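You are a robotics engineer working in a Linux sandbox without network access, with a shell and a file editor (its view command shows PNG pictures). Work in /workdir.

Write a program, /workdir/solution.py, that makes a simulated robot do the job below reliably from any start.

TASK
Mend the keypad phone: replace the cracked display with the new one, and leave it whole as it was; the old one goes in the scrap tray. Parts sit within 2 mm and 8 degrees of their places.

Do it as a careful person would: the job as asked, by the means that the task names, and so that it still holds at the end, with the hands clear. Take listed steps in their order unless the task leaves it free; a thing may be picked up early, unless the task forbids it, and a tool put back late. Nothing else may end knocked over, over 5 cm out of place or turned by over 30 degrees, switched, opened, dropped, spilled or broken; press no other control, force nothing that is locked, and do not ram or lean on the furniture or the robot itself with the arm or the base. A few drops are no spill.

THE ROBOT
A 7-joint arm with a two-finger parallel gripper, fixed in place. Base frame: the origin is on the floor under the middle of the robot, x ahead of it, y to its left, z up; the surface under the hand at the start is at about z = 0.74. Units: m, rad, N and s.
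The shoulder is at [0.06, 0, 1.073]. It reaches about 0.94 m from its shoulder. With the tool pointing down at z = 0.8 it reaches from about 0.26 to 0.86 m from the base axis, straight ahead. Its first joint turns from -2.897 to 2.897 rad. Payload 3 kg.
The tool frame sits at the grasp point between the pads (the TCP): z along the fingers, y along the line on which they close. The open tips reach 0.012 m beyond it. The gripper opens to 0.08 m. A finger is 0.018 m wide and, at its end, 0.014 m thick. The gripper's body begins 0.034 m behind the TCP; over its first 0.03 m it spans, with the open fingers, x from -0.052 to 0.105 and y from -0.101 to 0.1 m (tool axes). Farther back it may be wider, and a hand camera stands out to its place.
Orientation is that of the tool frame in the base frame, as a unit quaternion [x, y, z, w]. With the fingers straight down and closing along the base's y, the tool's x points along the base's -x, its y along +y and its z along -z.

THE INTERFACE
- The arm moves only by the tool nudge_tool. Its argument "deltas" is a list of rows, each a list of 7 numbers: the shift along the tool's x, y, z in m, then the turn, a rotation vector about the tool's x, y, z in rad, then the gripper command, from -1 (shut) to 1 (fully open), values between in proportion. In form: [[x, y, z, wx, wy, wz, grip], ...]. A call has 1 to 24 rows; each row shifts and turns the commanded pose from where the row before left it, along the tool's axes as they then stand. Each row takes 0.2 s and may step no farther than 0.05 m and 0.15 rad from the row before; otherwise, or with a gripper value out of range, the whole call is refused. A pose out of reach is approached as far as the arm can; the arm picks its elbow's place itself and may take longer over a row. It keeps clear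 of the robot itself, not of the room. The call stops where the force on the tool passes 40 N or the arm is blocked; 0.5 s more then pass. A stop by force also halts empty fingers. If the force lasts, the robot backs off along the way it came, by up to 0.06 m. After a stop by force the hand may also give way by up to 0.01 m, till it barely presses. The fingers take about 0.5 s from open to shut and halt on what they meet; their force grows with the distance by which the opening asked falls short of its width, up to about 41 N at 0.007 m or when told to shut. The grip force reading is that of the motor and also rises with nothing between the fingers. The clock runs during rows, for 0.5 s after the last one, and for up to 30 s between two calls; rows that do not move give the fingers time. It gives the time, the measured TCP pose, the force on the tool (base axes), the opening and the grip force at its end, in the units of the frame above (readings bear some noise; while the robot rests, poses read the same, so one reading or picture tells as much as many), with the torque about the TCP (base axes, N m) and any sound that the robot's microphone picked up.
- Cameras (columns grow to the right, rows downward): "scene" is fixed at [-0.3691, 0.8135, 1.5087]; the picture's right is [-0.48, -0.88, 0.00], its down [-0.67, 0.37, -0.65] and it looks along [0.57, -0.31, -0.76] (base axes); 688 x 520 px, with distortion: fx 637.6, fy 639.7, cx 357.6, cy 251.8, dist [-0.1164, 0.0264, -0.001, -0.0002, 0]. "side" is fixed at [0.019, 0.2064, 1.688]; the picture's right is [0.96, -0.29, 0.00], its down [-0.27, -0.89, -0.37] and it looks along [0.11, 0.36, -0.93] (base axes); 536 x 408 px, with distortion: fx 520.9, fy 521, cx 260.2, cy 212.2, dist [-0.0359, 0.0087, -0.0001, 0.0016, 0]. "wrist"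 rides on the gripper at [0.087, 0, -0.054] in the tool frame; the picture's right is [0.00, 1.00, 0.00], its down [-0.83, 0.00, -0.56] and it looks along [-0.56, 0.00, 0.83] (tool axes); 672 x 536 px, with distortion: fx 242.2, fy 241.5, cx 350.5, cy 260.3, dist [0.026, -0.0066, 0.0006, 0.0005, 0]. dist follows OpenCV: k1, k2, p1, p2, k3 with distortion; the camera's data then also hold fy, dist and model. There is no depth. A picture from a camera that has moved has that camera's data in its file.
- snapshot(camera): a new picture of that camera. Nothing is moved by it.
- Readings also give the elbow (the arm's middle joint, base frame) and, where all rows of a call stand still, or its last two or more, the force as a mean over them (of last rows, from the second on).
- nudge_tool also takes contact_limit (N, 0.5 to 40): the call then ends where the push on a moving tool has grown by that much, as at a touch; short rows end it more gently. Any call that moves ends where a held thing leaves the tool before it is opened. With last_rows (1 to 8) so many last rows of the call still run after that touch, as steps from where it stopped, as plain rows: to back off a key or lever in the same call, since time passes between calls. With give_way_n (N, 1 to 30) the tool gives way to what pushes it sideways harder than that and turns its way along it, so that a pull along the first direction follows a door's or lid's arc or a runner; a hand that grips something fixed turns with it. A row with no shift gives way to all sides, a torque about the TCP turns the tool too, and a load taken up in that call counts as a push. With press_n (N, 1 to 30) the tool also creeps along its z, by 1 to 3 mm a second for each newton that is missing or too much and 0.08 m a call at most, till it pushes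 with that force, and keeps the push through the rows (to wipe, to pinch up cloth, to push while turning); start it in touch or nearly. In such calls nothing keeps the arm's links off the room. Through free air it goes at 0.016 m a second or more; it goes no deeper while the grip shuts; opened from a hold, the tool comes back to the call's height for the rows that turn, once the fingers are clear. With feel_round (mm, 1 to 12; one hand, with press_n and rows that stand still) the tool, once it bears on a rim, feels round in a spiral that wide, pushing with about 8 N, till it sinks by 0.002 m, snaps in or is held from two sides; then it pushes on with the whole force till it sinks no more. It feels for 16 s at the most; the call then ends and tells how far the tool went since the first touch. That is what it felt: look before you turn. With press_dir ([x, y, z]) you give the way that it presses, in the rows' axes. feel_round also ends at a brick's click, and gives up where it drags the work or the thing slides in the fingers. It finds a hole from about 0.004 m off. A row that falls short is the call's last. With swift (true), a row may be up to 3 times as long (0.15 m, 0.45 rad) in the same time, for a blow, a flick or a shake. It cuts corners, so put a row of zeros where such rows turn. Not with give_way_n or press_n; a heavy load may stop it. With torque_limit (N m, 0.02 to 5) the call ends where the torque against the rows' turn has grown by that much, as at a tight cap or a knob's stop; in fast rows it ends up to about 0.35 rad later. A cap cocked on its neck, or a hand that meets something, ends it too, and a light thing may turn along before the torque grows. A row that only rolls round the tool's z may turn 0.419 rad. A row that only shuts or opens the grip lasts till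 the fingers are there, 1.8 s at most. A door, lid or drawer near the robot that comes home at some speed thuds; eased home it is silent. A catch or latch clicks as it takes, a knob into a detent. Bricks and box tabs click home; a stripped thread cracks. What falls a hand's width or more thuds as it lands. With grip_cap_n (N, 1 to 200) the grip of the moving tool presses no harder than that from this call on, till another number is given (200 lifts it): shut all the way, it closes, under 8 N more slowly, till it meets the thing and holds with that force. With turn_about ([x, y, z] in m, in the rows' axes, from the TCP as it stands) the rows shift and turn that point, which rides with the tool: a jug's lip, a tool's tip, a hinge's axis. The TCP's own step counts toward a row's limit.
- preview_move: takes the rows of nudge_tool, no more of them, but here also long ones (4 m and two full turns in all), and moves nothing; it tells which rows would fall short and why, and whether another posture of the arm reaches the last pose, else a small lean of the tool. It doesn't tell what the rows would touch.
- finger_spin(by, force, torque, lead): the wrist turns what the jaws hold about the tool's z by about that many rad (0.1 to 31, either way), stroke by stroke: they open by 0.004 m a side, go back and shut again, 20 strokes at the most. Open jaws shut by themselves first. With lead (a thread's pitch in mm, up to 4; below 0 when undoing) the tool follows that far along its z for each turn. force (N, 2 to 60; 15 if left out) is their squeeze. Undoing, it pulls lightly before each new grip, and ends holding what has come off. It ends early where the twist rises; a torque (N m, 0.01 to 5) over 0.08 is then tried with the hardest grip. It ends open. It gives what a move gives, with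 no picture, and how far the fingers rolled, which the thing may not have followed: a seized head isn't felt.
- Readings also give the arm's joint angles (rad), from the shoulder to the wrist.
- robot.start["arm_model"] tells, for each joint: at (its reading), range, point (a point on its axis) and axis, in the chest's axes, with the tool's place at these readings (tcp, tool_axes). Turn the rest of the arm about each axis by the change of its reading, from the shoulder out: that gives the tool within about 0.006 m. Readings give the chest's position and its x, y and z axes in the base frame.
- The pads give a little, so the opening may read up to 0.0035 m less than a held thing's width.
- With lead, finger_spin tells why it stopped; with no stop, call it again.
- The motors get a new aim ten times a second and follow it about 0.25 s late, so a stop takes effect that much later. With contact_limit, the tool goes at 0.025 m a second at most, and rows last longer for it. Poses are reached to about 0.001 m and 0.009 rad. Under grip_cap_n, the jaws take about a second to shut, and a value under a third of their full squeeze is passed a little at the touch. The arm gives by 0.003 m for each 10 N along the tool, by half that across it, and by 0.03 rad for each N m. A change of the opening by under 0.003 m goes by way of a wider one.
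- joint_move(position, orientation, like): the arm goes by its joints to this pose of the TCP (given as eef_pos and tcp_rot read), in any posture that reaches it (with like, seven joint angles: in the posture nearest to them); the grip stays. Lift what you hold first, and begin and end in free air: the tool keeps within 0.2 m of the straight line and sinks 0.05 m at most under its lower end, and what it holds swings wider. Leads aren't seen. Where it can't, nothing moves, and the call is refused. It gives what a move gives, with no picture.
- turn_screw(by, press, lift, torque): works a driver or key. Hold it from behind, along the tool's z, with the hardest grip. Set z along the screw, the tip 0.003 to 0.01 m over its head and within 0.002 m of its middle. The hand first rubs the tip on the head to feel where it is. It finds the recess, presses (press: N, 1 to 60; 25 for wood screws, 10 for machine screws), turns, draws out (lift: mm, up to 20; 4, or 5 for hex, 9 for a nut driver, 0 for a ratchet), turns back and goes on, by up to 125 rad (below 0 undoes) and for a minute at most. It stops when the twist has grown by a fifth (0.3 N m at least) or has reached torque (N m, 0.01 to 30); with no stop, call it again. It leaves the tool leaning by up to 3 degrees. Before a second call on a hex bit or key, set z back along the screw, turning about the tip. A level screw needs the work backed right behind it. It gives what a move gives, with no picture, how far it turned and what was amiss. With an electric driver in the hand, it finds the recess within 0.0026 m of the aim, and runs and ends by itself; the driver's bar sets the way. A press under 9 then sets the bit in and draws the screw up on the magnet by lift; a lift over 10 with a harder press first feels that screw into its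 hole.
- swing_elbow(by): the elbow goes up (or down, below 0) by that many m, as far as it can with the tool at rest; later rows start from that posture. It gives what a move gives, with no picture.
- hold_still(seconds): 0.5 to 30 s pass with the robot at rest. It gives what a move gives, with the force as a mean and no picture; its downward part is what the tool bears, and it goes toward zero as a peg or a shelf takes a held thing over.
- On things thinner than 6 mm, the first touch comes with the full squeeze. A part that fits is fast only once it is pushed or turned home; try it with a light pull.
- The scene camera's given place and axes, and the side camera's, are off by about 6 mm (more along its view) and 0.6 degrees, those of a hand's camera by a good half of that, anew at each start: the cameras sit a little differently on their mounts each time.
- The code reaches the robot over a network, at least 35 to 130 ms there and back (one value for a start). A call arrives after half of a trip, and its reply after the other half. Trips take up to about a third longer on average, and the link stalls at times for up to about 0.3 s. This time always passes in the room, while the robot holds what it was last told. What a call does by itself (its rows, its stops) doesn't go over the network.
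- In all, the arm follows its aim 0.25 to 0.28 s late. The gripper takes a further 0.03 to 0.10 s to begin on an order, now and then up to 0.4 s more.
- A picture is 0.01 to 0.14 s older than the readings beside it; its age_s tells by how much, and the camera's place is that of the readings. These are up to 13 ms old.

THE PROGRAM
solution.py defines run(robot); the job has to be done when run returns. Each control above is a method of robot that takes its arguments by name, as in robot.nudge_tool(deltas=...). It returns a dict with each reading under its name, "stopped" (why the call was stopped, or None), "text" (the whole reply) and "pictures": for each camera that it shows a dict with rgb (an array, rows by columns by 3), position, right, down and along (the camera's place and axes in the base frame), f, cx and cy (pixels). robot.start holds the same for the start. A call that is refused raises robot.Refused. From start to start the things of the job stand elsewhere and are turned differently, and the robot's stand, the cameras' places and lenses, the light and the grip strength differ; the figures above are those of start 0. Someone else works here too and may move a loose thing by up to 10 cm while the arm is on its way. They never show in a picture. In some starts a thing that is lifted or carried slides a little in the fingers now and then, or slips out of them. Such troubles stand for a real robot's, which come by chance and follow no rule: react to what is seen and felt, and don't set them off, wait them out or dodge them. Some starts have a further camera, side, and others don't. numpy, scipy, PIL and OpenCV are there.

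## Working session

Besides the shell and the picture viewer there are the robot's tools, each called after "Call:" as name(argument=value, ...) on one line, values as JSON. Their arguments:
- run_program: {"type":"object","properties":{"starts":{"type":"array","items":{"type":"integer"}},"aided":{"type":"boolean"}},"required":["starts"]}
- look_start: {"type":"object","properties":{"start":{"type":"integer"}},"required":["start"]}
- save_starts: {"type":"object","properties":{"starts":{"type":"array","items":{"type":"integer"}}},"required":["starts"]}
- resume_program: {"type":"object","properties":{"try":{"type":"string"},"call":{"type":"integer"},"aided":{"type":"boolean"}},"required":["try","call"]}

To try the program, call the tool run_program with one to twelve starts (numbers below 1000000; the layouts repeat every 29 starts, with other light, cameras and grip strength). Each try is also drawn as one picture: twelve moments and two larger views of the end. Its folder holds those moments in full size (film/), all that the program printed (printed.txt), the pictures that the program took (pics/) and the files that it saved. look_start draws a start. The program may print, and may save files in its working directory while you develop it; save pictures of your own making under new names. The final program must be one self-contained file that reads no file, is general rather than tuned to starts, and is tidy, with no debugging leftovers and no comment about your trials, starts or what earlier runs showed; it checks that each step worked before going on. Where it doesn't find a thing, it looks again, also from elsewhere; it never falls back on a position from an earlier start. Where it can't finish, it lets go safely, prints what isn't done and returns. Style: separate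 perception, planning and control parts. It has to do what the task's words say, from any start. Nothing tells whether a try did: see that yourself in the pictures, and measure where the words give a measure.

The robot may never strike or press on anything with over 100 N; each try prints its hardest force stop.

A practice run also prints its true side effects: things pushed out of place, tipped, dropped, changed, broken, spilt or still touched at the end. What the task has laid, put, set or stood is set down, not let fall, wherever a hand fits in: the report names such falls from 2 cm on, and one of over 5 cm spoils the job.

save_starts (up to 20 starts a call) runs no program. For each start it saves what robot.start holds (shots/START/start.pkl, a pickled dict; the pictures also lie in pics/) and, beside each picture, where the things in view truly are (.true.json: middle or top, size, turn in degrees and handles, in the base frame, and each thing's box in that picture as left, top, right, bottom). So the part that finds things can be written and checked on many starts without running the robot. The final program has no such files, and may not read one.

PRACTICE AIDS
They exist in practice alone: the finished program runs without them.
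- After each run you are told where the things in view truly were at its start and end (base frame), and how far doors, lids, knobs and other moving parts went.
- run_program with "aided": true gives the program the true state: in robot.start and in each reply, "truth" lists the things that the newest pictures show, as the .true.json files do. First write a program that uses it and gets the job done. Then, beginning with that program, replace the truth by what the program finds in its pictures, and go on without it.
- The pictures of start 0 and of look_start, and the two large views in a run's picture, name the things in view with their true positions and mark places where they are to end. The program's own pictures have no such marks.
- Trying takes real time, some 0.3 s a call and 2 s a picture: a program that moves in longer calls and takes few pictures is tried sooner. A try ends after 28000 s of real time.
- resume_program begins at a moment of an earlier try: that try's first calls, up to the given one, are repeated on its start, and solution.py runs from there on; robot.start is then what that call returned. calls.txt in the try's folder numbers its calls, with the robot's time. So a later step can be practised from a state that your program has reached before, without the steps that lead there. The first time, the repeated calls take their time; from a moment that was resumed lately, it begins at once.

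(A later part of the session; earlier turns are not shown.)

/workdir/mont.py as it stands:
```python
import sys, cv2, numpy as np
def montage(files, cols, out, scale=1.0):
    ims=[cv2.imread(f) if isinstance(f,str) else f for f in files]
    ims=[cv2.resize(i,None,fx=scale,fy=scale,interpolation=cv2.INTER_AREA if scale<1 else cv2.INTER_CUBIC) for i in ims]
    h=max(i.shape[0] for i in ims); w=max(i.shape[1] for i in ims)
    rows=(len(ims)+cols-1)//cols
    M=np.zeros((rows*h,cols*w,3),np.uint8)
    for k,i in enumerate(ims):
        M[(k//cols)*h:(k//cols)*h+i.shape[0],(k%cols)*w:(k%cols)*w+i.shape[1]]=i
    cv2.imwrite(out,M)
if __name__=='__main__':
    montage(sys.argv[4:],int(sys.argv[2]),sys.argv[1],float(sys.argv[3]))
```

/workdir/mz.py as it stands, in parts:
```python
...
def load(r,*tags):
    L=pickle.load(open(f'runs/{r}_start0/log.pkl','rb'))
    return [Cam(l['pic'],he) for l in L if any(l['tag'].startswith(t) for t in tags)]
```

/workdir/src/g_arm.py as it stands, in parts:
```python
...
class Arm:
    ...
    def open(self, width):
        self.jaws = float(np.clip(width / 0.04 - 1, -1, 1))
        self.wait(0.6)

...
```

```bash
cd /workdir; cat src/c_fit.py src/d_find.py; cat ev.py; ls runs | tail -40
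```

```text
# ------------------------------------------------ perception: pictures, fits

class Picture:
    """A camera's picture. For the hand's camera, `tool` is the tool's pose and `place` rides on it."""

    def __init__(self, shot, tool=None, mount=None, opening=0.0):
        self.rgb = np.asarray(shot['rgb'], np.float32)
        self.focal = np.array([shot['f'], shot.get('fy', shot['f'])])
        self.middle = np.array([shot['cx'], shot['cy']])
        self.dist = np.array(shot.get('dist', np.zeros(5)), float)
        self.tool, self.mount, self.opening = tool, mount, opening
        self.given = camera_pose(shot)

    @property
    def place(self):
        return self.given if self.tool is None else self.tool @ self.mount.pose

    def project(self, points, place=None):
        place = self.place if place is None else place
        q = (points - place[:3, 3]) @ place[:3, :3]
        depth = np.maximum(q[..., 2], 1e-4)
        x, y = q[..., 0] / depth, q[..., 1] / depth
        r2 = np.minimum(x * x + y * y, 3.5)
        k1, k2, p1, p2, k3 = self.dist
        k = 1 + r2 * (k1 + r2 * (k2 + r2 * k3))
        u = x * k + 2 * p1 * x * y + p2 * (r2 + 2 * x * x)
        v = y * k + p1 * (r2 + 2 * y * y) + 2 * p2 * x * y
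        return np.stack([u, v], -1) * self.focal + self.middle

    def sees(self, points, margin=4):
        """Which points are in the picture and not behind the gripper."""
        uv = self.project(points)
        size = np.array(self.rgb.shape[1::-1])
        seen = np.all((uv > margin) & (uv < size - 1 - margin), -1)
        if self.tool is None:
            return seen
        eye = self.mount.pose[:3, 3]
        ray = apply(inverse(self.tool), points) - eye
        seen &= -ray[..., 0] < BODY_SLOPE * ray[..., 2]
        ray[..., 1] = np.abs(ray[..., 1])
        ray[np.abs(ray) < 1e-9] = 1e-9
        for low, high in FINGER_BOXES:
            offset = np.array([0, self.opening / 2, 0]) - eye * (1, 0, 1)
            a, b = (low + offset) / ray, (high + offset) / ray
            enter, leave = np.minimum(a, b).max(-1), np.maximum(a, b).min(-1)
            seen &= ~((enter < leave) & (enter < 1))
        return seen

    def slopes(self, blur):
        smooth = cv2.GaussianBlur(self.rgb, (0, 0), blur)
        return cv2.Sobel(smooth, -1, 1, 0) / 8, cv2.Sobel(smooth, -1, 0, 1) / 8


def sample(image, uv):
    uv = uv.astype(np.float32)
    return cv2.remap(image, uv[..., 0], uv[..., 1], cv2.INTER_LINEAR)


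BODY_SLOPE = np.tan(70 * DEG)
FINGER_BOXES = np.array([[(-10, -0.5, -12), (10, 15, 12.5)], [(-13, 2, -45), (13, 60, -3)]]) * MM


def camera_pose(shot):
    T = np.eye(4)
    T[:3, :3] = Rotation.from_matrix(np.array([shot['right'], shot['down'], shot['along']]).T).as_matrix()
    T[:3, 3] = shot['position']
    return T


class Mount:
    """The place of the hand's camera on the tool."""

    def __init__(self, start):
        tool = pose(start['eef_pos'], Rotation.from_quat(start['tcp_rot']).as_rotvec())
        self.given = inverse(tool) @ camera_pose(start['pictures']['wrist'])
        self.pose = self.given.copy()

    def tool_of(self, shot, position):
        """The tool's pose, with the fine orientation that comes with a picture."""
        T = camera_pose(shot) @ inverse(self.given)
        T[:3, 3] = position
        return T


class Body:
    """An edge model at a pose. `slack` is how far the pose may be off: three shifts, three turns."""

    def __init__(self, edges, T, slack):
        self.edges, self.pose, self.slack = edges, T.copy(), np.array(slack, float)
        self.centre = np.r_[(edges[:, :2].min(0) + edges[:, :2].max(0)) / 2, edges[:, 2].mean()]
        self.match = 0.0
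        self.seen = 0.0

    @property
    def middle(self):
        return apply(self.pose, self.centre)

    def moved(self, step):
        return self.pose @ pose(step[:3]) @ about(self.centre, step[3:])

    def outline(self, picture, T=None):
        """The visible outline points (own frame), their pixels, outward normals there, and row numbers."""
        T = self.pose if T is None else T
        e = self.edges
        eye = apply(inverse(T), picture.place[:3, 3])
        facing = np.sum((eye[:2] - e[:, :2]) * e[:, 4:6], 1) > 0
        points = np.c_[e[:, :2], np.where(facing, e[:, 3], e[:, 2])]
        rows = np.flatnonzero(picture.sees(apply(T, points)))
        points = points[rows]
        along = np.c_[-e[rows, 5], e[rows, 4], np.zeros(len(rows))]
        uv = picture.project(apply(T, points))
        tangent = picture.project(apply(T, points + 0.2 * MM * along)) - uv
        tangent /= np.maximum(np.linalg.norm(tangent, axis=1, keepdims=True), 1e-9)
        return points, uv, np.c_[-tangent[:, 1], tangent[:, 0]], rows


def contrast(change, hue):
    """How well an outward change of colour fits an edge whose inside has more of this hue."""
    known = np.any(hue != 0, -1)
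    return np.where(known, -np.sum(change * hue, -1), 0.7 * np.linalg.norm(change, axis=-1))


def find_edges(picture, uv, normal, hue, reach):
    """Along each normal, the offset (px) and strength of the best edge within reach."""
    step = 0.5
    s = np.arange(-reach - 2.5, reach + 2.6, step)
    line = uv[:, None] + s[None, :, None] * normal[:, None]
    tangent = np.c_[normal[:, 1], -normal[:, 0]][:, None]
    profile = sum(sample(picture.rgb, line + k * tangent) for k in (-0.8, 0, 0.8)) / 3
    change = gaussian_filter1d(profile, 1.2, axis=1, order=1) / step
    score = contrast(change, hue[:, None])
    inner = score[:, 1:-1]
    peak = (inner >= score[:, :-2]) & (inner > score[:, 2:]) & (np.abs(s[1:-1]) <= reach)
    liking = np.where(peak, np.sqrt(np.maximum(inner, 0)), 0) * np.exp(-0.5 * (s[1:-1] / reach) ** 2)
    i, k = np.arange(len(uv)), liking.argmax(1) + 1
    a, b, c = score[i, k - 1], score[i, k], score[i, k + 1]
    offset = s[k] + step * 0.5 * (c - a) / np.maximum(2 * b - a - c, 1e-6)
    return np.clip(offset, -reach, reach), np.where(liking.max(1) > 0, b, 0)


def search(body, pictures, shifts, turns=((0, 0, 0),), blur=0.8):
    """Moves the body by the shift and the turn at which most of its edges show."""
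    shifts = np.asarray(shifts, float)
    best = (-1, body.pose)
    slopes = [p.slopes(blur) for p in pictures]
    for turn in turns:
        T = body.moved((0, 0, 0, *turn))
        score = np.zeros(len(shifts))
        for picture, (du, dv) in zip(pictures, slopes):
            points, _, normal, rows = body.outline(picture, T)
            if len(rows):
                uv = picture.project(apply(T, points)[None] + (shifts @ body.pose[:3, :3].T)[:, None])
                change = sample(du, uv) * normal[:, :1] + sample(dv, uv) * normal[:, 1:]
                score += np.tanh(np.maximum(contrast(change, body.edges[rows, 6:]), 0) * blur / 15).sum(1)
        if score.max() > best[0]:
            best = (score.max(), pose(body.pose[:3, :3] @ shifts[score.argmax()]) @ T)
    body.pose = best[1]


def grid(x=0.0, y=0.0, z=0.0, step=0.5 * MM):
    """Shifts that cover plus and minus these ranges."""
    axes = [np.arange(-round(r / step), round(r / step) + 1) * step for r in (x, y, z)]
    return np.stack(np.meshgrid(*axes), -1).reshape(-1, 3)


def fan(axis, span, step):
    """Turns about one axis that cover plus and minus this span."""
    return np.outer(np.arange(-round(span / step), round(span / step) + 1) * step, np.eye(3)[axis])


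def cone(span, step):
    """Tilts to all sides that cover this span."""
    return [x + y for x in fan(0, span, step) for y in fan(1, span, step) if np.linalg.norm(x + y) < span + step / 2]


def plan_view(picture, T, x, y, z):
    """The picture as seen from above on the plane z of frame T, and where it shows that plane."""
    points = apply(T, np.stack(np.broadcast_arrays(x[None], y[:, None], z), -1))
    return sample(picture.rgb, picture.project(points)), picture.sees(points)


def printed_edges(pictures, T, x0, x1, y0, y1, z, step=0.15):
    """Edge rows for the bright print on a level face whose pose is known (mm)."""
    x, y = np.arange(x0, x1, step), np.arange(y0, y1, step)
    views = [plan_view(p, T, x * MM, y * MM, z * MM) for p in pictures]
    grey = sum(rgb.mean(2) * seen for rgb, seen in views) / np.maximum(sum(seen for _, seen in views), 1)
    gy, gx = np.gradient(cv2.GaussianBlur(grey, (0, 0), 1.0))
    size = np.hypot(gx, gy)
    unit = 2000 / size.max()
    ridge = cv2.Canny((gx * unit).astype(np.int16), (gy * unit).astype(np.int16), 900, 900, L2gradient=True)
    j, i = np.nonzero(ridge)
    order = np.argsort(-size[j, i])
    keep = order[np.unique(np.c_[j, i][order] // 8, axis=0, return_index=True)[1]]
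    j, i = j[keep], i[keep]
    return edge_points(np.c_[x[i], y[j]], -np.c_[gx[j, i], gy[j, i]] / size[j, i, None], z, z, BRIGHT)


def fit(bodies, pictures, reaches=(4, 3, 2, 2), mount_slack=None):
    """Moves the bodies (and, with mount_slack, the camera's mount) till their edges meet the pictures'."""
    mount = pictures[0].mount
    slack = np.concatenate([b.slack for b in bodies] + [np.zeros(6) if mount_slack is None else mount_slack])
    free = np.flatnonzero(slack > 0)
    total = np.zeros(len(slack))
    for reach in reaches:
        marks = []
        for picture in pictures:
            for index, body in enumerate(bodies):
                points, uv, normal, rows = body.outline(picture)
                if len(rows):
                    offset, strength = find_edges(picture, uv, normal, body.edges[rows, 6:], reach)
                    weight = np.clip((strength - 2.0) / 6.0, 0, 1)
                    marks.append((picture, index, points, uv + offset[:, None] * normal, normal, weight))
        if not marks:
            return

        def misses(x):
            poses = [b.moved(x[6 * i:6 * i + 6]) for i, b in enumerate(bodies)]
            eye = pose(x[-6:-3], x[-3:])
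            return np.concatenate([
                np.sum((p.project(apply(poses[i], points), p.place @ eye) - found) * normal, 1)
                for p, i, points, found, normal, _ in marks])

        x = np.zeros(len(slack))
        first = misses(x)
        J = np.stack([(misses(np.eye(len(x))[k] * 1e-5) - first) / 1e-5 for k in free], 1)
        trust = np.concatenate([m[5] for m in marks])
        prior = 1 / slack[free] ** 2
        for scale in np.geomspace(reach, max(0.35, reach / 6), 6):
            w = trust / (1 + ((first + J @ x[free]) / scale) ** 2) ** 2 / EDGE_NOISE ** 2
            x[free] = -np.linalg.solve(J.T @ (J * w[:, None]) + np.diag(prior), J.T @ (w * first) + prior * total[free])
        total += x
        for i, body in enumerate(bodies):
            body.pose = body.moved(x[6 * i:6 * i + 6])
        if mount_slack is not None:
            mount.pose = mount.pose @ pose(x[-6:-3], x[-3:])
    good = (np.abs(first + J @ x[free]) < 0.8) & (trust > 0.15)
    owner = np.concatenate([np.full(len(m[2]), m[1]) for m in marks])
    for i, body in enumerate(bodies):
        count = np.sum(owner == i)
        body.match = good[owner == i].sum() / max(count, 1)
        body.seen = count / len(body.edges) / len(pictures)


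EDGE_NOISE = 1.0


# ------------------------------------------------- perception: finding things

TABLE = 0.74
REST_TOP, PEDESTAL_TOP, TRAY_FLOOR, BOARD_TOP = 0.005, 0.013, 0.004, 0.03
BOARD = TABLE + BOARD_TOP
REST_BESIDE_PHONE = pose((-0.155, -0.015, -BOARD_TOP))
BENCH, NEARBY = ((-0.3, 0.4), (-0.25, 0.17)), ((-0.07, 0.07), (-0.07, 0.07))


def tint(rgb, hue, low, high):
    """From 0 to 1, how much of this hue the pixels have."""
    return np.clip((rgb @ np.float32(hue) / (rgb.sum(-1) + 30) - low) / (high - low), 0, 1)


def find_phone(picture, middle=(0.2, 0.0), span=1.0, step=0.008):
    """A score up to 1 and the rough pose of a red phone that has the blue work rest on its left."""
    axis = np.arange(-span, span, step)
    maps = []
    for z, hue, low, high in ((TABLE + REST_TOP, BLUE, 0.15, 0.28), (BOARD + 0.007, RED, 0.2, 0.5)):
        rgb, seen = plan_view(picture, pose((*middle, 0)), axis, axis, z)
        maps.append(np.float32(tint(rgb, hue, low, high) * seen))
    reach = np.arange(-round(0.32 / step), round(0.32 / step) + 1) * step
    dx, dy = np.meshgrid(reach, reach)

    def box(x, y, half_x, half_y):
        inside = np.clip((half_x - np.abs(x)) / step + 0.5, 0, 1) * np.clip((half_y - np.abs(y)) / step + 0.5, 0, 1)
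        return np.float32(inside / inside.sum())

    best = (0.0, None)
    for yaw in np.arange(-np.pi, np.pi, 5 * DEG):
        x, y = dx * np.cos(yaw) + dy * np.sin(yaw), dy * np.cos(yaw) - dx * np.sin(yaw)
        rest = box(x - REST_BESIDE_PHONE[0, 3], y - REST_BESIDE_PHONE[1, 3], 0.075, 0.13)
        blue, red = (cv2.filter2D(image, -1, kernel, borderType=cv2.BORDER_CONSTANT)
                     for image, kernel in zip(maps, (rest, box(x, y, 0.028, 0.06))))
        score = blue * np.sqrt(np.clip(red / 0.6, 0, 1))
        j, i = np.unravel_index(score.argmax(), score.shape)
        if score[j, i] > best[0]:
            best = (float(score[j, i]), level(middle[0] + axis[i], middle[1] + axis[j], BOARD, yaw))
    return best


def scan(edges, pictures, T, bounds, count=4):
    """The scores and poses in the plane of frame T, within its bounds, at which a shape's edges show best."""
    centre = (edges[:, :2].min(0) + edges[:, :2].max(0)) / 2
    points = edges[np.unique(np.linspace(0, len(edges) - 1, 70).astype(int))]
    offsets = points[:, :2] - centre
    radius = np.linalg.norm(offsets, axis=1).max()
    step = float(np.clip(radius / 18, 0.8 * MM, 2.5 * MM))
    pad = int(radius / step) + 2
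    x, y = (np.arange(low - pad * step, high + pad * step, step) for low, high in bounds)
    hues, kinds = np.unique(np.float32(points[:, 6:]), axis=0, return_inverse=True)
    ways = np.arange(16) * np.pi / 8
    response = np.zeros((len(hues), len(ways), len(y), len(x)), np.float32)
    views = np.zeros((len(y), len(x)), np.float32)
    for picture in pictures:
        rgb, seen = plan_view(picture, T, x, y, np.median(edges[:, 2]))
        rgb = cv2.GaussianBlur(rgb, (0, 0), 0.6)
        gx, gy = cv2.Sobel(rgb, -1, 1, 0) / 8, cv2.Sobel(rgb, -1, 0, 1) / 8
        views += seen
        for k, way in enumerate(ways):
            across = gx * np.float32(np.cos(way)) + gy * np.float32(np.sin(way))
            along = np.linalg.norm(gy * np.float32(np.cos(way)) - gx * np.float32(np.sin(way)), axis=-1)
            for h, hue in enumerate(hues):
                strength = np.tanh(np.maximum(contrast(across, hue) - 0.5 * along, 0) / 10) * seen
                response[h, k] += cv2.dilate(np.float32(strength), np.ones((2, 2)), anchor=(k // 8, k // 8))
    response /= np.maximum(views, 1.5)
    best = np.zeros((len(y) - 2 * pad, len(x) - 2 * pad), np.float32)
    best_yaw = np.zeros_like(best)
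    for yaw in np.linspace(-np.pi, np.pi, 4 * int(radius / step) + 4, endpoint=False):
        cells = np.rint(offsets @ level(0, 0, 0, yaw)[:2, :2].T / step).astype(int) + pad
        bins = np.rint((np.arctan2(points[:, 5], points[:, 4]) + yaw) / ways[1]).astype(int) % len(ways)
        score = np.zeros_like(best)
        for (i, j), h, k in zip(cells, kinds.ravel(), bins):
            score += response[h, k, j:j + best.shape[0], i:i + best.shape[1]]
        best_yaw[score > best] = yaw
        best = np.maximum(best, score)
    found = []
    for _ in range(count):
        j, i = np.unravel_index(best.argmax(), best.shape)
        found.append((best[j, i], T @ level(x[i + pad], y[j + pad], 0, best_yaw[j, i]) @ pose((*-centre, 0))))
        cv2.circle(best, (int(i), int(j)), max(3, pad // 4), 0, -1)
    return found


def crack_level(pictures, T):
    """How much fine bright line work a display's glass shows."""
    x, y = np.arange(-13, 13, 0.3) * MM, np.arange(9, 38, 0.3) * MM
    levels = []
    for picture in pictures:
        rgb, seen = plan_view(picture, T, x, y, 4.2 * MM)
        grey = rgb.mean(2)
        lines = cv2.morphologyEx(cv2.GaussianBlur(grey, (0, 0), 1), cv2.MORPH_TOPHAT, np.ones((9, 9)))
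        if seen.mean() > 0.5:
            levels.append(np.percentile(lines[seen], 90))
    return max(levels, default=0.0)


class Vision:
    """Works out poses from the pictures of the hand's camera."""

    def __init__(self, start):
        self.mount = Mount(start)
        self.shapes = {name: np.vstack(rows) for name, rows in EDGES.items()}
        self.shapes['phone'] = np.vstack([self.shapes['cover'], self.shapes['rocker']])

    def picture(self, camera, shot, reading):
        if camera != 'wrist':
            return Picture(shot)
        return Picture(shot, self.mount.tool_of(shot, reading['eef_pos']), self.mount, reading['opening'])

    def place_phone(self, picture, rough):
        """The phone's pose to a few mm, from one picture from above; None if it is not there."""
        score, T = find_phone(picture, rough[:2, 3], span=0.4, step=0.005)
        if score < 0.5:
            return None
        phone = Body(self.shapes['phone'], T, (0.005, 0.005, 0.003, 0, 0, 0.05))
        search(phone, [picture], grid(0.012, 0.012, step=MM), fan(2, 6 * DEG, DEG), blur=1.2)
        fit([phone], [picture], reaches=(3, 2, 2))
        return phone.pose if phone.match > 0.5 else None

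    def calibrate(self, pictures, rough, height_slack):
        """Fits the camera's mount, the phone and the work rest together; learns the print of the keys."""
        self.mount.pose = self.mount.given.copy()
        phone = Body(self.shapes['phone'], rough, (0.01, 0.01, height_slack, 0.001, 0.001, 0.05))
        rest = Body(self.shapes['rest'], rough @ REST_BESIDE_PHONE, (0.01, 0.01, 0.005, 0.001, 0.001, 0.05))
        fit([phone, rest], pictures, (12, 8, 6, 4, 3, 2, 2), mount_slack=[0.005] * 3 + [0.01] * 3)
        if phone.match < 0.7 or rest.match < 0.4:
            return None
        digits = printed_edges(pictures, phone.pose, -17, 17, -50, -20, 8.7)
        self.shapes['keypad'] = np.vstack(EDGES['keypad'] + [digits])
        return [level(*body.pose[:3, 3], yaw_of(body.pose)) for body in (phone, rest)]

    def locate(self, shape, pictures, guess):
        """The shape fitted to close pictures, starting near a guess and casting wider while the fit is poor."""
        trials = []
        for shifts, turns, lean in ((grid(1.5 * MM, 2 * MM), fan(2, 0, 1), 0.08),
                                    (grid(6 * MM, 6 * MM, 3 * MM, step=MM), fan(2, 12 * DEG, 3 * DEG), 0.08),
                                    (grid(4 * MM, 4 * MM, 3 * MM, step=MM), cone(20 * DEG, 10 * DEG), 0.3)):
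            body = Body(self.shapes[shape], guess, (0.003, 0.003, 0.002, lean, lean, 0.08))
            search(body, pictures, shifts, turns)
            fit([body], pictures, reaches=(3, 2, 2) if lean < 0.1 else (3, 3, 2, 2, 2))
            trials.append(body)
            if body.match > 0.88:
                break
        return max(trials, key=lambda body: body.match)

    def locate_flat(self, shape, pictures, T):
        """The pose refined for a shape that is known to lie level at this height."""
        body = Body(self.shapes[shape], T, (0.001, 0.001, 0, 0, 0, 0.02))
        fit([body], pictures, reaches=(2, 2))
        return body.pose

    def locate_held(self, shape, picture, hold):
        """The shape fitted between the fingers, where it can only have slid along the pads or turned on them."""
        trials = []
        for shifts, turns, give in ((grid(0, 1.5 * MM), fan(0, 0, 1), 0.15 * MM),
                                    (grid(0, 10 * MM, 4 * MM), fan(0, 21 * DEG, 3 * DEG), 0.6 * MM)):
            body = Body(self.shapes[shape], picture.tool @ hold, (0.0005, 0.002, give, 0.03, 0.03, 0.02))
            search(body, [picture], shifts, turns, blur=0.7)
            fit([body], [picture], reaches=(3, 2, 2))
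            trials.append(body)
            if body.match > 0.6:
                break
        return max(trials, key=lambda body: body.match)

    def candidates(self, shape, pictures, planes, bounds):
        """Poses in or near these planes at which the shape may lie, the likeliest first."""
        finds = [find for plane in planes for find in scan(self.shapes[shape], pictures, plane, bounds)]
        bodies = []
        for _, T in sorted(finds, key=lambda find: -find[0])[:16]:
            bodies.append(Body(self.shapes[shape], T, (0.005, 0.005, 0.005, 0.2, 0.2, 0.15)))
            fit(bodies[-1:], pictures, reaches=(5, 4, 3, 2, 2))
        kept = []
        for body in sorted(bodies, key=lambda body: -body.match):
            if body.match > 0.45 and all(np.linalg.norm(body.middle - other.middle) > 0.008 for other in kept):
                kept.append(body)
        return kept
import sys,glob,re
for d in sorted(glob.glob(f'runs/{sys.argv[1]}*')):
    import os
    f=d+'/dev.txt' if os.path.exists(d+'/dev.txt') else d+'/printed.txt'
    out=[]
    for l in open(f):
        if l.startswith('=='): out.append('|'+''.join(w[0] for w in l.split('#')[0].split()[1:]))
        elif l.startswith('The '): out.append('['+l.strip().split(':')[1].split(';')[0].strip()+']')
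        elif 'DROP' in l: out.append('DROP')
        elif l.startswith('   rub'): out.append('RUB')
        elif l.startswith('   grip'): out.append('G')
        elif 'tuck (' in l: out.append('T' if 'True' in l else 'tuckFAIL')
        elif l.startswith('NOT') or l.startswith('MENDED') or 'Error' in l: out.append(l.strip())
        else:
            m=re.findall(r'(snap|pop|thud|click|crack\w*) t ',l)
            if m and not l.strip().startswith('grasp'): out.append(m[0].upper())
    print(d[5:],' '.join(out))
017_start1
017_start23
017_start5
018_start5
019_start5
020_start2
020_start25
020_start28
020_start3
021_start10
021_start11
021_start12
021_start13
021_start2
021_start25
021_start28
021_start4
021_start6
021_start7
021_start8
021_start9
022_start9
023_start10
023_start23
023_start4
023_start9
024_start30
024_start34
024_start43
024_start44
025_start1
025_start14
026_start0
026_start12
026_start14
026_start17
026_start19
026_start3
026_start5
026_start7
```

```bash
cd /workdir; python ev.py 026 | cut -c1-700; grep -n "did not get" -B25 runs/026_start0/dev.txt | cut -c1-220 | head -90
```

```text
026_start0 |sc POP |sc |sk DROP [it slipped in the fingers] |rk |sk G |sk |sr [the arm did not get to where it was sent] |rr |sr NOT DONE Stuck('the rocker is not to be seen') ['scrap the old display', 'fit the cover', 'fit the keypad', 'fit the rocker', 'fit the new display', 'latch the phone']
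026_start12 |sc POP DROP [it slipped in the fingers] |rc |sc G [something is in the way of the fingers] |rc |sc G [something is in the way of the fingers] |rc |sc G [something is in the way of the fingers] |rc |sc G [something is in the way of the fingers] |rc |sc G [something is in the way of the fingers] |rc |sc G [something is in the way of the fingers] |rc |sc G [something is in the way of the fingers] |rc |sc G [something is in the way of the fingers] |rc |sc G [something is in the way of the fingers] |rc NOT DONE Stuck('the cover cannot be brought to its place') ['scrap the old display', 'fit the cover', 'fit the new display', 'latch the phone']
026_start14 |sc POP |sc |sk |sk |sf POP DROP [it slipped in the fingers] |rf |sf |sf |ss G [something is in the way of the fingers] |rs |ss G [something is in the way of the fingers] |rs |ss G [something is in the way of the fingers] |rs |ss G [something is in the way of the fingers] |rs |ss [something is in the way of the fingers] |rs |ss G [something is in the way of the fingers] |rs |ss G [something is in the way of the fingers] |rs |ss G [something is in the way of the fingers] |rs |ss G [something is in the way of the fingers] |rs |ss G [the fingers did not close on its sides] |rs NOT DONE Stuck('the speaker cannot be brought to its place') ['scrap the old display', 'fit the cover', 'fi
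026_start17 |sc POP SNAP POP DROP [it slipped in the fingers] |rc |sc G [something is in the way of the fingers] |rc |sc G [something is in the way of the fingers] |rc |sc G [something is in the way of the fingers] |rc |sc G [something is in the way of the fingers] |rc |sc G [something is in the way of the fingers] |rc |sc G [something is in the way of the fingers] |rc |sc G [something is in the way of the fingers] |rc |sc G [something is in the way of the fingers] |rc |sc G [something is in the way of the fingers] |rc NOT DONE Stuck('the cover cannot be brought to its place') ['scrap the old display', 'fit the cover', 'fit the new display', 'latch the phone']
026_start19 |sc POP |sc |sk |sk |sf POP DROP [it slipped in the fingers] |rf |sf G [something is in the way of the fingers] |rf |sf G [something is in the way of the fingers] |rf |sf G [something is in the way of the fingers] |rf |sf G [something is in the way of the fingers] |rf |sf G [something is in the way of the fingers] |rf |sf G [something is in the way of the fingers] |rf |sf G [something is in the way of the fingers] |rf |sf G [something is in the way of the fingers] |rf |sf G [something is in the way of the fingers] |rf NOT DONE Stuck('the frame cannot be brought to its place') ['scrap the old display', 'fit the cover', 'fit the keypad', 'fit the rocker', 'fit the frame', 'fit the 
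026_start3 |sc POP |sc |sk |sk |sf POP DROP [it slipped in the fingers] |rf |sf G [something is in the way of the fingers] |rf |sf G [something is in the way of the fingers] |rf |sf G [something is in the way of the fingers] |rf |sf G [something is in the way of the fingers] |rf |sf G [something is in the way of the fingers] |rf |sf G [something is in the way of the fingers] |rf |sf G [something is in the way of the fingers] |rf |sf G [something is in the way of the fingers] |rf |sf G [something is in the way of the fingers] |rf NOT DONE Stuck('the frame cannot be brought to its place') ['scrap the old display', 'fit the cover', 'fit the keypad', 'fit the rocker', 'fit the frame', 'fit the s
026_start5 |sc POP |sc |sk |sk |sf POP DROP [it slipped in the fingers] |rf |sf G [something is in the way of the fingers] |rf |sf G [something is in the way of the fingers] |rf |sf G [something is in the way of the fingers] |rf |sf G |sf |sod DROP [it slipped in the fingers] |rod |sod G |sod |sod |ind DROP [it slipped in the fingers] |rnd |ind G [something is in the way of the fingers] |rnd |ind G [something is in the way of the fingers] |rnd |ind G |ind |ind |if DROP [it slipped in the fingers] |rf |if |ss G [something is in the way of the fingers] |rs |ss G [something is in the way of the fingers] |rs |ss G [something is in the way of the fingers] |rs |ss G [something is in the way of the
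026_start7 |sc POP DROP [it slipped in the fingers] |rc |sc NOT DONE Stuck('the cover is not to be seen') ['scrap the old display', 'fit the cover', 'fit the new display', 'latch the phone']
28-   candidates keypad [(0.96, [65, 596, 753], 11, 13), (0.54, [63, 604, 753], 11, 12), (0.53, [67, 584, 754], -169, 12)]
29-   locate keypad vs guess [ 0.23 -0.21  0.23 -0.45 -0.23 -0.07] m 0.94 s 1.00 [ 64.95 595.99 753.45  10.65  13.12] 
30-      truth keypad ([0.065, 0.598, 0.749], 11.0, 13, [0.74, 0.759])
31-   grip 0.048799999999999996 part [ 61.69 624.19 744.05  -1.29 -13.07  10.6 ] tool [ 66.17 597.68 759.13  -2.16   1.8  100.35]
32-   grasp #104 miss [ 0.58  0.3  -0.05  0.04  0.12  0.04] [ 66.8 597.5 759.2] F [0.04, 0.13, 0.04] op 0.048 18.2   t 190.6
33-   lay [-74.88 704.58 753.12  -0.15  -0.83  -0.33] miss [-0.09 -0.32 -0.01 -0.08 -0.06  0.35] #111
34-== set_aside keypad #111 t=205.8 pic 23
35-   locate keypad vs guess [-0.87 -0.35  0.2   0.04 -0.14  0.01] m 0.96 s 1.00 [-75.94 675.53 761.42  -0.32   0.15] 
36-      truth keypad ([-0.076, 0.677, 0.757], 0.0, 0, [0.753, 0.761])
37-   locate rocker vs guess [ 1.66 -0.67 -0.43 -0.96  0.16 -0.16] m 0.51 s 1.00 [-74.18 692.08 762.54  -0.48   0.92] 
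38-      truth menu rocker ([0.03, 0.617, 0.747], 90.0, 180, [0.745, 0.75])
39-   locate rocker vs guess [ 1.45 -0.24 -0.23  0.93  0.59  0.07] m 0.52 s 1.00 [-74.35 692.35 762.73  -0.25   1.07] 
40-      truth menu rocker ([0.03, 0.617, 0.747], 90.0, 180, [0.745, 0.75])
41-== set_aside rocker #119 t=220.3 pic 27
42-   locate rocker vs guess [ 0.58 -3.12 -0.37  0.94  0.2   0.31] m 0.52 s 1.00 [-74.37 689.83 762.37  -0.02   0.96] 
43-      truth menu rocker ([0.03, 0.617, 0.747], 90.0, 180, [0.745, 0.75])
44-   candidates rocker [(0.55, [-63, 661, 749], -94, 3), (0.5, [-91, 659, 758], -90, 2), (0.49, [-87, 661, 744], -2, 6), (0.48, [-71, 655, 764], -5, 21)]
45-   locate rocker vs guess [ -0.52   1.48  -3.06  16.18 -11.64  -1.07] m 0.45 s 1.00 [-62.2  662.74 745.59 -95.98  21.54] 
46-      truth menu rocker ([0.03, 0.617, 0.747], 90.0, 180, [0.745, 0.75])
47-   locate rocker vs guess [ 1.95 -0.78  0.68  0.09 -1.03 -0.03] m 0.50 s 1.00 [-91.61 657.51 758.23 -90.35   1.51] 
48-      truth menu rocker ([0.03, 0.617, 0.747], 90.0, 180, [0.745, 0.75])
49-   locate rocker vs guess [ 1.42  6.74 -1.19 28.72  0.69 -0.64] m 0.59 s 1.00 [-85.43 664.89 742.13  -1.07  25.63] 
50-      truth menu rocker ([0.03, 0.617, 0.747], 90.0, 180, [0.745, 0.75])
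51-   candidates rocker [(0.81, [216, 767, 777], 75, 5), (0.68, [-62, 641, 769], 172, 12), (0.68, [-60, 669, 767], 101, 16), (0.67, [118, 644, 776], -179, 4)]
52-      #142 10  [205.7 745.8 820.9] F [-0.73, -111.59, 99.44] op 0.055 0.0 stopped in row 10: the force on the tool passed its limit at 40 N (the readings are from after the stop); the commanded pose is now the measure
53:The rocker: the arm did not get to where it was sent; trying again.
```

View /workdir/start0/pics/000_scene.png

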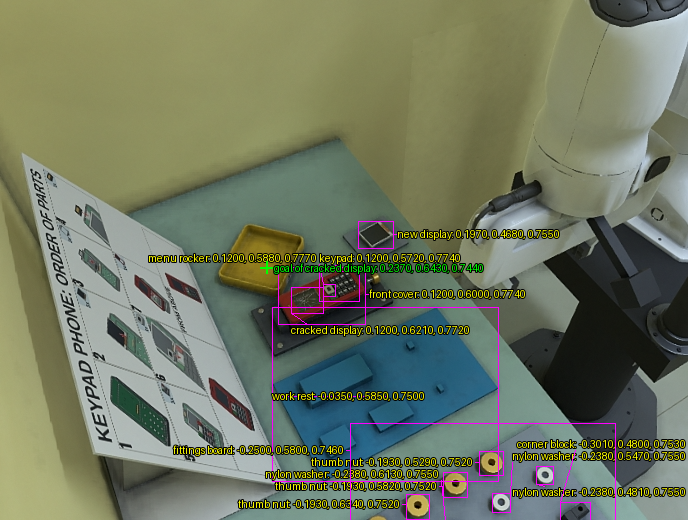

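```bash
cd /workdir; ls shots | head -40; python - <<'E'
import json,glob
f=sorted(glob.glob('shots/0/pics/*.true.json'))
print(f)
d=json.load(open(f[0]))
for t in (d if isinstance(d,list) else d.get('things',d)): print(t)
E
sed -n 135,146p runs/026_start0/moves.txt | cut -c1-250; head -5 runs/026_start0/dev.txt | cut -c1-250
```

```text
0
1
10
11
12
13
14
15
16
17
18
19
2
20
21
22
23
24
25
26
27
28
3
4
5
6
7
8
9
['shots/0/pics/000_scene.true.json', 'shots/0/pics/000_side.true.json', 'shots/0/pics/000_wrist.true.json']
{'name': 'new display', 'centre': [0.197, 0.468, 0.755], 'size': [0.036, 0.042, 0.004], 'yaw': 8.0, 'tilt': 0, 'foot_top_z': [0.753, 0.757], 'box': [358, 221, 393, 248]}
{'name': 'keypad', 'centre': [0.12, 0.572, 0.774], 'size': [0.04, 0.049, 0.008], 'yaw': 0.0, 'tilt': 0, 'foot_top_z': [0.77, 0.778], 'box': [319, 271, 359, 301]}
{'name': 'menu rocker', 'centre': [0.12, 0.588, 0.777], 'size': [0.015, 0.012, 0.005], 'yaw': 0.0, 'tilt': 0, 'foot_top_z': [0.775, 0.78], 'box': [323, 284, 335, 296]}
{'name': 'display frame', 'centre': [0.12, 0.625, 0.773], 'size': [0.039, 0.06, 0.005], 'yaw': 0.0, 'tilt': 0, 'foot_top_z': [0.77, 0.775]}
{'name': 'front cover', 'centre': [0.12, 0.6, 0.774], 'size': [0.05, 0.116, 0.008], 'yaw': 0.0, 'tilt': 0, 'foot_top_z': [0.77, 0.778], 'box': [278, 267, 365, 324]}
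{'name': 'cracked display', 'centre': [0.12, 0.621, 0.772], 'size': [0.036, 0.042, 0.004], 'yaw': 0.0, 'tilt': 0, 'foot_top_z': [0.77, 0.774], 'box': [291, 287, 323, 313]}
{'name': 'scrap', 'top': [0.237, 0.643, 0.744], 'size': [0.104, 0.094], 'yaw': -46.0}
{'name': 'thumb nut', 'centre': [-0.193, 0.529, 0.752], 'size': [0.027, 0.027, 0.014], 'yaw': 180.0, 'tilt': 0, 'foot_top_z': [0.745, 0.759], 'box': [479, 451, 503, 475]}
{'name': 'nylon washer', 'centre': [-0.238, 0.481, 0.755], 'size': [0.02, 0.02, 0.004], 'yaw': 0.0, 'tilt': 0, 'foot_top_z': [0.753, 0.757], 'box': [536, 466, 553, 484]}
{'name': 'thumb nut', 'centre': [-0.193, 0.582, 0.752], 'size': [0.027, 0.027, 0.014], 'yaw': 180.0, 'tilt': 0, 'foot_top_z': [0.745, 0.759], 'box': [443, 472, 467, 497]}
{'name': 'nylon washer', 'centre': [-0.238, 0.547, 0.755], 'size': [0.02, 0.02, 0.004], 'yaw': 0.0, 'tilt': 0, 'foot_top_z': [0.753, 0.757], 'box': [492, 493, 510, 512]}
{'name': 'work rest', 'centre': [-0.035, 0.585, 0.75], 'size': [0.15, 0.26, 0.02], 'yaw': 0.0, 'tilt': 0, 'foot_top_z': [0.74, 0.759], 'box': [272, 307, 498, 481]}
{'name': 'corner block', 'centre': [-0.301, 0.48, 0.753], 'size': [0.029, 0.029, 0.017], 'yaw': 0.0, 'tilt': 0, 'foot_top_z': [0.745, 0.762], 'box': [560, 502, 590, 528]}
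{'name': 'thumb nut', 'centre': [-0.193, 0.634, 0.752], 'size': [0.027, 0.027, 0.014], 'yaw': 180.0, 'tilt': 0, 'foot_top_z': [0.745, 0.759], 'box': [406, 494, 429, 519]}
{'name': 'nylon washer', 'centre': [-0.238, 0.613, 0.755], 'size': [0.02, 0.02, 0.004], 'yaw': 0.0, 'tilt': 0, 'foot_top_z': [0.753, 0.757], 'box': [445, 521, 463, 531]}
{'name': 'fittings board', 'centre': [-0.25, 0.58, 0.746], 'size': [0.15, 0.27, 0.013], 'yaw': 0.0, 'tilt': 0, 'foot_top_z': [0.74, 0.753], 'box': [350, 423, 615, 531]}
198 set_aside rocker 13 d [ 50.3 168.5  -0.4]  [104.9 638.7 814.7] [0.976, 0.219, -0.001, -0.001] [0.15, 0.14, -0.18] 0.05  
200 set_aside rocker 11 d [ 1.3 12.1 -0.5]  [117.2 631.5 815.7] [0.752, 0.659, 0.001, 0.002] [0.04, -0.26, 0.08] 0.05  
202 set_aside rocker 24 d [11.4  0.8  0.3]  [133.6 631.8 817. ] [0.772, -0.635, 0.0, 0.002] [-0.2, -0.9, 0.5] 0.05  
203 set_aside rocker 20 d [-7.4 -6.9  0.2]  [146.1 632.4 815.8] [0.173, 0.985, 0.0, -0.001] [-0.02, 0.07, -0.35] 0.05  
205 set_aside rocker 11 d [ 0.9 11.   0.2]  [143.4 642.8 816.4] [-0.321, 0.947, -0.001, 0.001] [0.25, -0.01, -0.4] 0.05  
207 set_aside rocker 19 d [23.6 17.5  0.3]  [123.5 614.9 816.3] [0.968, -0.252, 0.0, 0.001] [0.12, -0.09, -0.02] 0.05  
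209 set_aside rocker 11 d [ 0.5 11.   0.3]  [124.1 603.5 816. ] [0.97, 0.245, -0.001, 0.001] [-0.17, -0.15, -0.03] 0.05  
211 set_aside rocker 24 d [-27.2 -30.1   0.2]  [122.7 657.8 816. ] [-0.512, 0.859, 0.0, -0.002] [0.03, -0.15, 0.31] 0.05  
213 set_aside rocker 11 d [ 0.6 11.   0.2]  [111.1 657.4 815.1] [0.862, -0.508, -0.001, 0.0] [-0.12, 0.27, 0.04] 0.05  
215 set_aside rocker 13 d [  77.8  101.1 -104.8]  [ -0.4 578.6 922.1] [-0.42, 0.907, -0.001, -0.002] [-0.08, -0.52, 0.09] 0.05  
217 set_aside rocker 14 d [  7.5 -19.4   1.6]  [ 21.2 570.5 920.4] [0.906, -0.424, -0.001, 0.002] [0.09, -0.05, -0.48] 0.05  
219 set_aside rocker 14 d [  12.7 -211.1    0.2]  [250.  568.4 919. ] [-0.421, 0.907, 0.0, -0.001] [0.38, 0.37, 0.07] 0.05  
place_phone [119.57 601.9  765.17   0.     0.    -0.19]
calibrate [array([120.41, 599.4 , 769.7 ,   0.  ,   0.  ,  -0.09]), array([-34.94, 584.83, 739.84,   0.  ,   0.  ,   0.  ])] mount [ 0.09 -0.19 -5.62 -0.08 -0.16 -0.3 ] digits 259
feel 744.85
calibrate [array([120.41, 599.37, 769.85,   0.  ,   0.  ,  -0.09]), array([-34.94, 584.78, 739.99,   0.  ,   0.  ,   0.  ])] mount [ 0.09 -0.09 -5.75 -0.07 -0.16 -0.3 ] digits 259
   candidates display [(0.88, [197, 467, 757], 8, 1), (0.5, [116, 621, 776], -90, 2), (0.48, [204, 469, 752], 8, 1)]
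```

```bash
cd /workdir; grep -n "^14[0-4] " runs/026_start0/moves.txt | cut -c1-250; cat devlib.py | head -60; cat dv.py; cat replay.py
```

```text
103:140 set_aside rocker 7 d [   1.5 -170.    -1.5]  [310.2 498.4 894.6] [-0.706, 0.708, 0.001, -0.002] [0.68, 0.39, -0.34] 0.055  
104:142 set_aside rocker 10 d [-275.9    8.5   77. ]  [205.7 745.8 820.9] [0.921, -0.39, 0.001, -0.002] [-0.73, -111.59, 99.44] 0.055 stopped in row 10: the force on the tool passed its limit at 
105:143 recover rocker 2 d [  0.   -0.1 -19.2]  [205.  746.1 839.9] [0.921, -0.39, 0.0, 0.001] [0.0, -0.3, 0.0] 0.055  
106:144 recover rocker 3 d [0. 0. 0.]  [204.9 746.2 839.9] [0.921, -0.39, 0.0, 0.001] [0.26, -0.07, 0.08] 0.05  
import numpy as np, cv2, json, pickle
from scipy.spatial.transform import Rotation as Rot
np.set_printoptions(suppress=True,linewidth=200)
def Rz(a): return Rot.from_euler('z',a).as_matrix()
def Rx(a): return Rot.from_euler('x',a).as_matrix()
def Ry(a): return Rot.from_euler('y',a).as_matrix()
def down(yaw):
    c,s=np.cos(yaw),np.sin(yaw)
    return np.array([[c,s,0],[s,-c,0],[0,0,-1.]]).T
class Arm:
    def __init__(s,robot,g=None):
        s.r=robot; s.last=robot.start; s.g=min(1,max(-1,s.last['opening']/0.04-1)) if g is None else g
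        s.pc,s.Rc=s.p,s.R; s.log=[]; s.T={}; s.upd(robot.start)
    def upd(s,r):
        for t in r.get('truth') or []: s.T[t['name']]=t
    @property
    def p(s): return np.array(s.last['eef_pos'])
    @property
    def R(s): return Rot.from_quat(s.last['tcp_rot']).as_matrix()
    def rows(s,p0,R0,p,R,step=0.04,turn=0.13,g=None):
        rv=Rot.from_matrix(R0.T@R).as_rotvec()
        n=int(max(1,np.ceil(np.linalg.norm(p-p0)/step-1e-6),np.ceil(np.linalg.norm(rv)/turn)))
        out=[];Rc=R0
        for i in range(n):
            out.append(list(Rc.T@(p-p0)/n)+list(rv/n)+[s.g if g is None else g]); Rc=Rc@Rot.from_rotvec(rv/n).as_matrix()
        return out
    def call(s,rows,**k):
        for i in range(0,len(rows),24):
            s.last=s.r.nudge_tool(deltas=[[float(x) for x in r] for r in rows[i:i+24]],**k)
            if s.last['stopped']: break
        return s.last
    def say(s,tag):
        L=s.last
        extra={k:v for k,v in L.items() if k not in ('stopped','text','time_s','eef_pos','tcp_rot','contact_force','ft_torque','opening','gripper_force','joint angles','elbow',"joints allow a turn about the tool's z of",'chest position','chest axes','truth','pictures')}
        print(tag,L['eef_pos'],'F',L['contact_force'],'M',L['ft_torque'],'op',L['opening'],L['gripper_force'],(L['stopped'] or '')[:40],{k:v for k,v in extra.items() if not k.startswith('stopped')} or '','t',L['time_s'])
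    def move(s,p,R=None,step=0.04,still=0,tag='move',quiet=False,**k):
        R=s.Rc if R is None else R
        p=np.array(p,float)
        s.call(s.rows(s.pc,s.Rc,p,R,step)+[[0]*6+[s.g]]*still,**k)
        s.pc,s.Rc=p,R
        if s.last['stopped']: s.pc=s.p
        if not quiet: s.say(f'{tag} err {np.round((s.p-p)*1000,1)}')
        return s.last
    def learn(s,k):
        s.pc=s.pc+k*(s.p-s.pc); s.Rc=Rot.from_rotvec(k*Rot.from_matrix(s.R@s.Rc.T).as_rotvec()).as_matrix()@s.Rc
    def fine(s,p,R=None,tol=0.00035,tolz=0.0006,n=12,step=0.04,quiet=False):
        p=np.array(p,float); R=s.Rc if R is None else R
        s.move(p,R,step=step,quiet=True,still=1)
        for i in range(n):
            e=s.p-p; s.learn(1/(i+1.5))
            if np.linalg.norm(e[:2])<tol and abs(e[2])<tolz: break
            s.move(p+np.random.uniform(-3e-4,3e-4,3),R@Rot.from_rotvec(np.random.uniform(-.002,.002,3)).as_matrix(),quiet=True)
        if not quiet: s.say(f'fine({i}) err {np.round((s.p-p)*1000,1)}')
    def grip(s,w,n=1,**k):
        s.g=float(np.clip(w/0.04-1,-1,1)); s.call([[0]*6+[s.g]]*n,**k); s.say(f'grip {w}')
        return s.last
    def snap(s,tag='',cam='wrist'):
        r=s.r.snapshot(camera=cam); s.upd(r)
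        s.log.append(dict(tag=tag,pic=r['pictures'][cam],state={k:v for k,v in s.last.items() if k not in('pictures','truth')},truth=r.get('truth')))
        return r
from harness import *
from mont import montage
import re
def logs(run):
    d=f'/workdir/runs/{run}'; s=int(d.split('start')[1])
    L=pickle.load(open(d+'/log.pkl','rb')); st=pickle.load(open(d+'/state.pkl','rb'))
    S=pickle.load(open(f'/workdir/shots/{s%29}/start.pkl','rb'))
    V=Vision(S); V.mount.given=st['given']; V.mount.pose=st['mount'].copy(); V.shapes['keypad']=st['shapes']['keypad']
    P=[]
    for l in L:
        l['pic']['rgb']=cv2.imdecode(l['pic']['rgb'],-1); p=V.picture(l['cam'],l['pic'],l['state']); p.tag=l['tag']; p.n=l['n']; p.truth=l['truth']; P.append(p)
    return V,P,st
def draw(pic,bodies,scale=4,pad=15,size=None):
    U=[b.outline(pic) for b in bodies]; uv=np.vstack([u[1] for u in U])
    if not len(uv): return np.zeros((10,10,3),np.uint8)
    lo=np.maximum(uv.min(0)-pad,0).astype(int); hi=(uv.max(0)+pad).astype(int)
    im=pic.rgb[lo[1]:hi[1],lo[0]:hi[0],::-1].astype(np.uint8)
    if size: scale=size/max(im.shape[:2])
    im=cv2.resize(im,None,fx=scale,fy=scale,interpolation=cv2.INTER_CUBIC)
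    for b,(pts,uv,n,rows) in zip(bodies,U):
        if not len(rows): continue
        o,s=find_edges(pic,uv,n,b.edges[rows,6:],2)
        for p,oo,ss in zip(uv,o,s):
            q=((p-lo+0.5)*scale-0.5)*16
            cv2.circle(im,(int(q[0]),int(q[1])),20,(0,255,0) if abs(oo)<0.8 and ss>2.9 else (255,0,255),-1,cv2.LINE_AA,4)
    return im
def bgr(p): return p.rgb[...,::-1].astype(np.uint8)
def tune(name,sets,reach=2.5):
    for si,E in enumerate(EDGES[name]):
        b=Body(E,np.eye(4),np.zeros(6)); rec=[]
        for T,pics in sets:
            b.pose=T
            for p in pics:
                pts,uv,n,rows=b.outline(p)
                if not len(rows): continue
                o,s=find_edges(p,uv,n,E[rows,6:],reach)
                out=np.c_[E[rows,4:6],np.zeros(len(rows))]
                jd=np.sum((p.project(apply(T,pts+out*MM))-uv)*n,1); jz=np.sum((p.project(apply(T,pts+[0,0,MM]))-uv)*n,1)
                front=(pts[:,2]!=E[rows,2])
                rec.append(np.c_[E[rows,4:6],o,s,jd,jz,front])
        rec=np.vstack(rec)
        sides=dict(N=(0,1),S=(0,-1),E=(1,0),W=(-1,0)) if np.all(np.abs(E[:,4]*E[:,5])<1e-9) else dict(O=None)
        for k,nv in sides.items():
            r=rec if nv is None else rec[(rec[:,0]==nv[0])&(rec[:,1]==nv[1])]
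            if not len(r): continue
            A=np.c_[r[:,4],r[:,5]*(1-r[:,6]),r[:,5]*r[:,6]]; x=np.zeros(3); w0=np.clip((r[:,3]-2)/6,0,1)
            for sc in (2,1,.6,.4,.4,.4):
                w=w0/(1+((r[:,2]-A@x)/sc)**2)**2; x=np.linalg.solve(A.T@(A*w[:,None])+np.eye(3)*1,A.T@(w*r[:,2]))
            e=np.abs(r[:,2]-A@x); f=r[:,6]>0; g=(e<.5)&(w0>.15)
            print(name,si,k,'d,top,foot',x,'n back/front',(~f).sum(),f.sum(),'inl %.2f %.2f'%(g[~f].sum()/max(1,(~f).sum()),g[f].sum()/max(1,f.sum())),'str %.0f %.0f'%(np.median(r[~f,3]) if (~f).any() else 0,np.median(r[f,3]) if f.any() else 0))
from dv import *
import json
def shot(f):
    s=json.load(open(f[:-4]+'.json')); s['rgb']=cv2.imread(f)[...,::-1].copy(); return s
def replay(run):
    d=f'/workdir/runs/{run}/pics'; s=int(run.split('start')[1])
    fs=sorted(glob.glob(d+'/*wrist.png'))
    S=pickle.load(open(f'/workdir/shots/{s%29}/start.pkl','rb'))
    V=Vision(S); P={}
    for f in fs[1:]:
        sh=shot(f); tool=camera_pose(sh)@inverse(V.mount.given)
        P[int(os.path.basename(f)[:3])]=Picture(sh,tool,V.mount,0.046)
    L=list(P.values())
    for p in L[:11]: p.opening=0.08
    rough=find_phone(L[0])[1]; rough=V.place_phone(L[0],rough)
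    ph,rest=V.calibrate(L[:11],at_height(rough,0.77),0)
    return V,P,ph,rest
```

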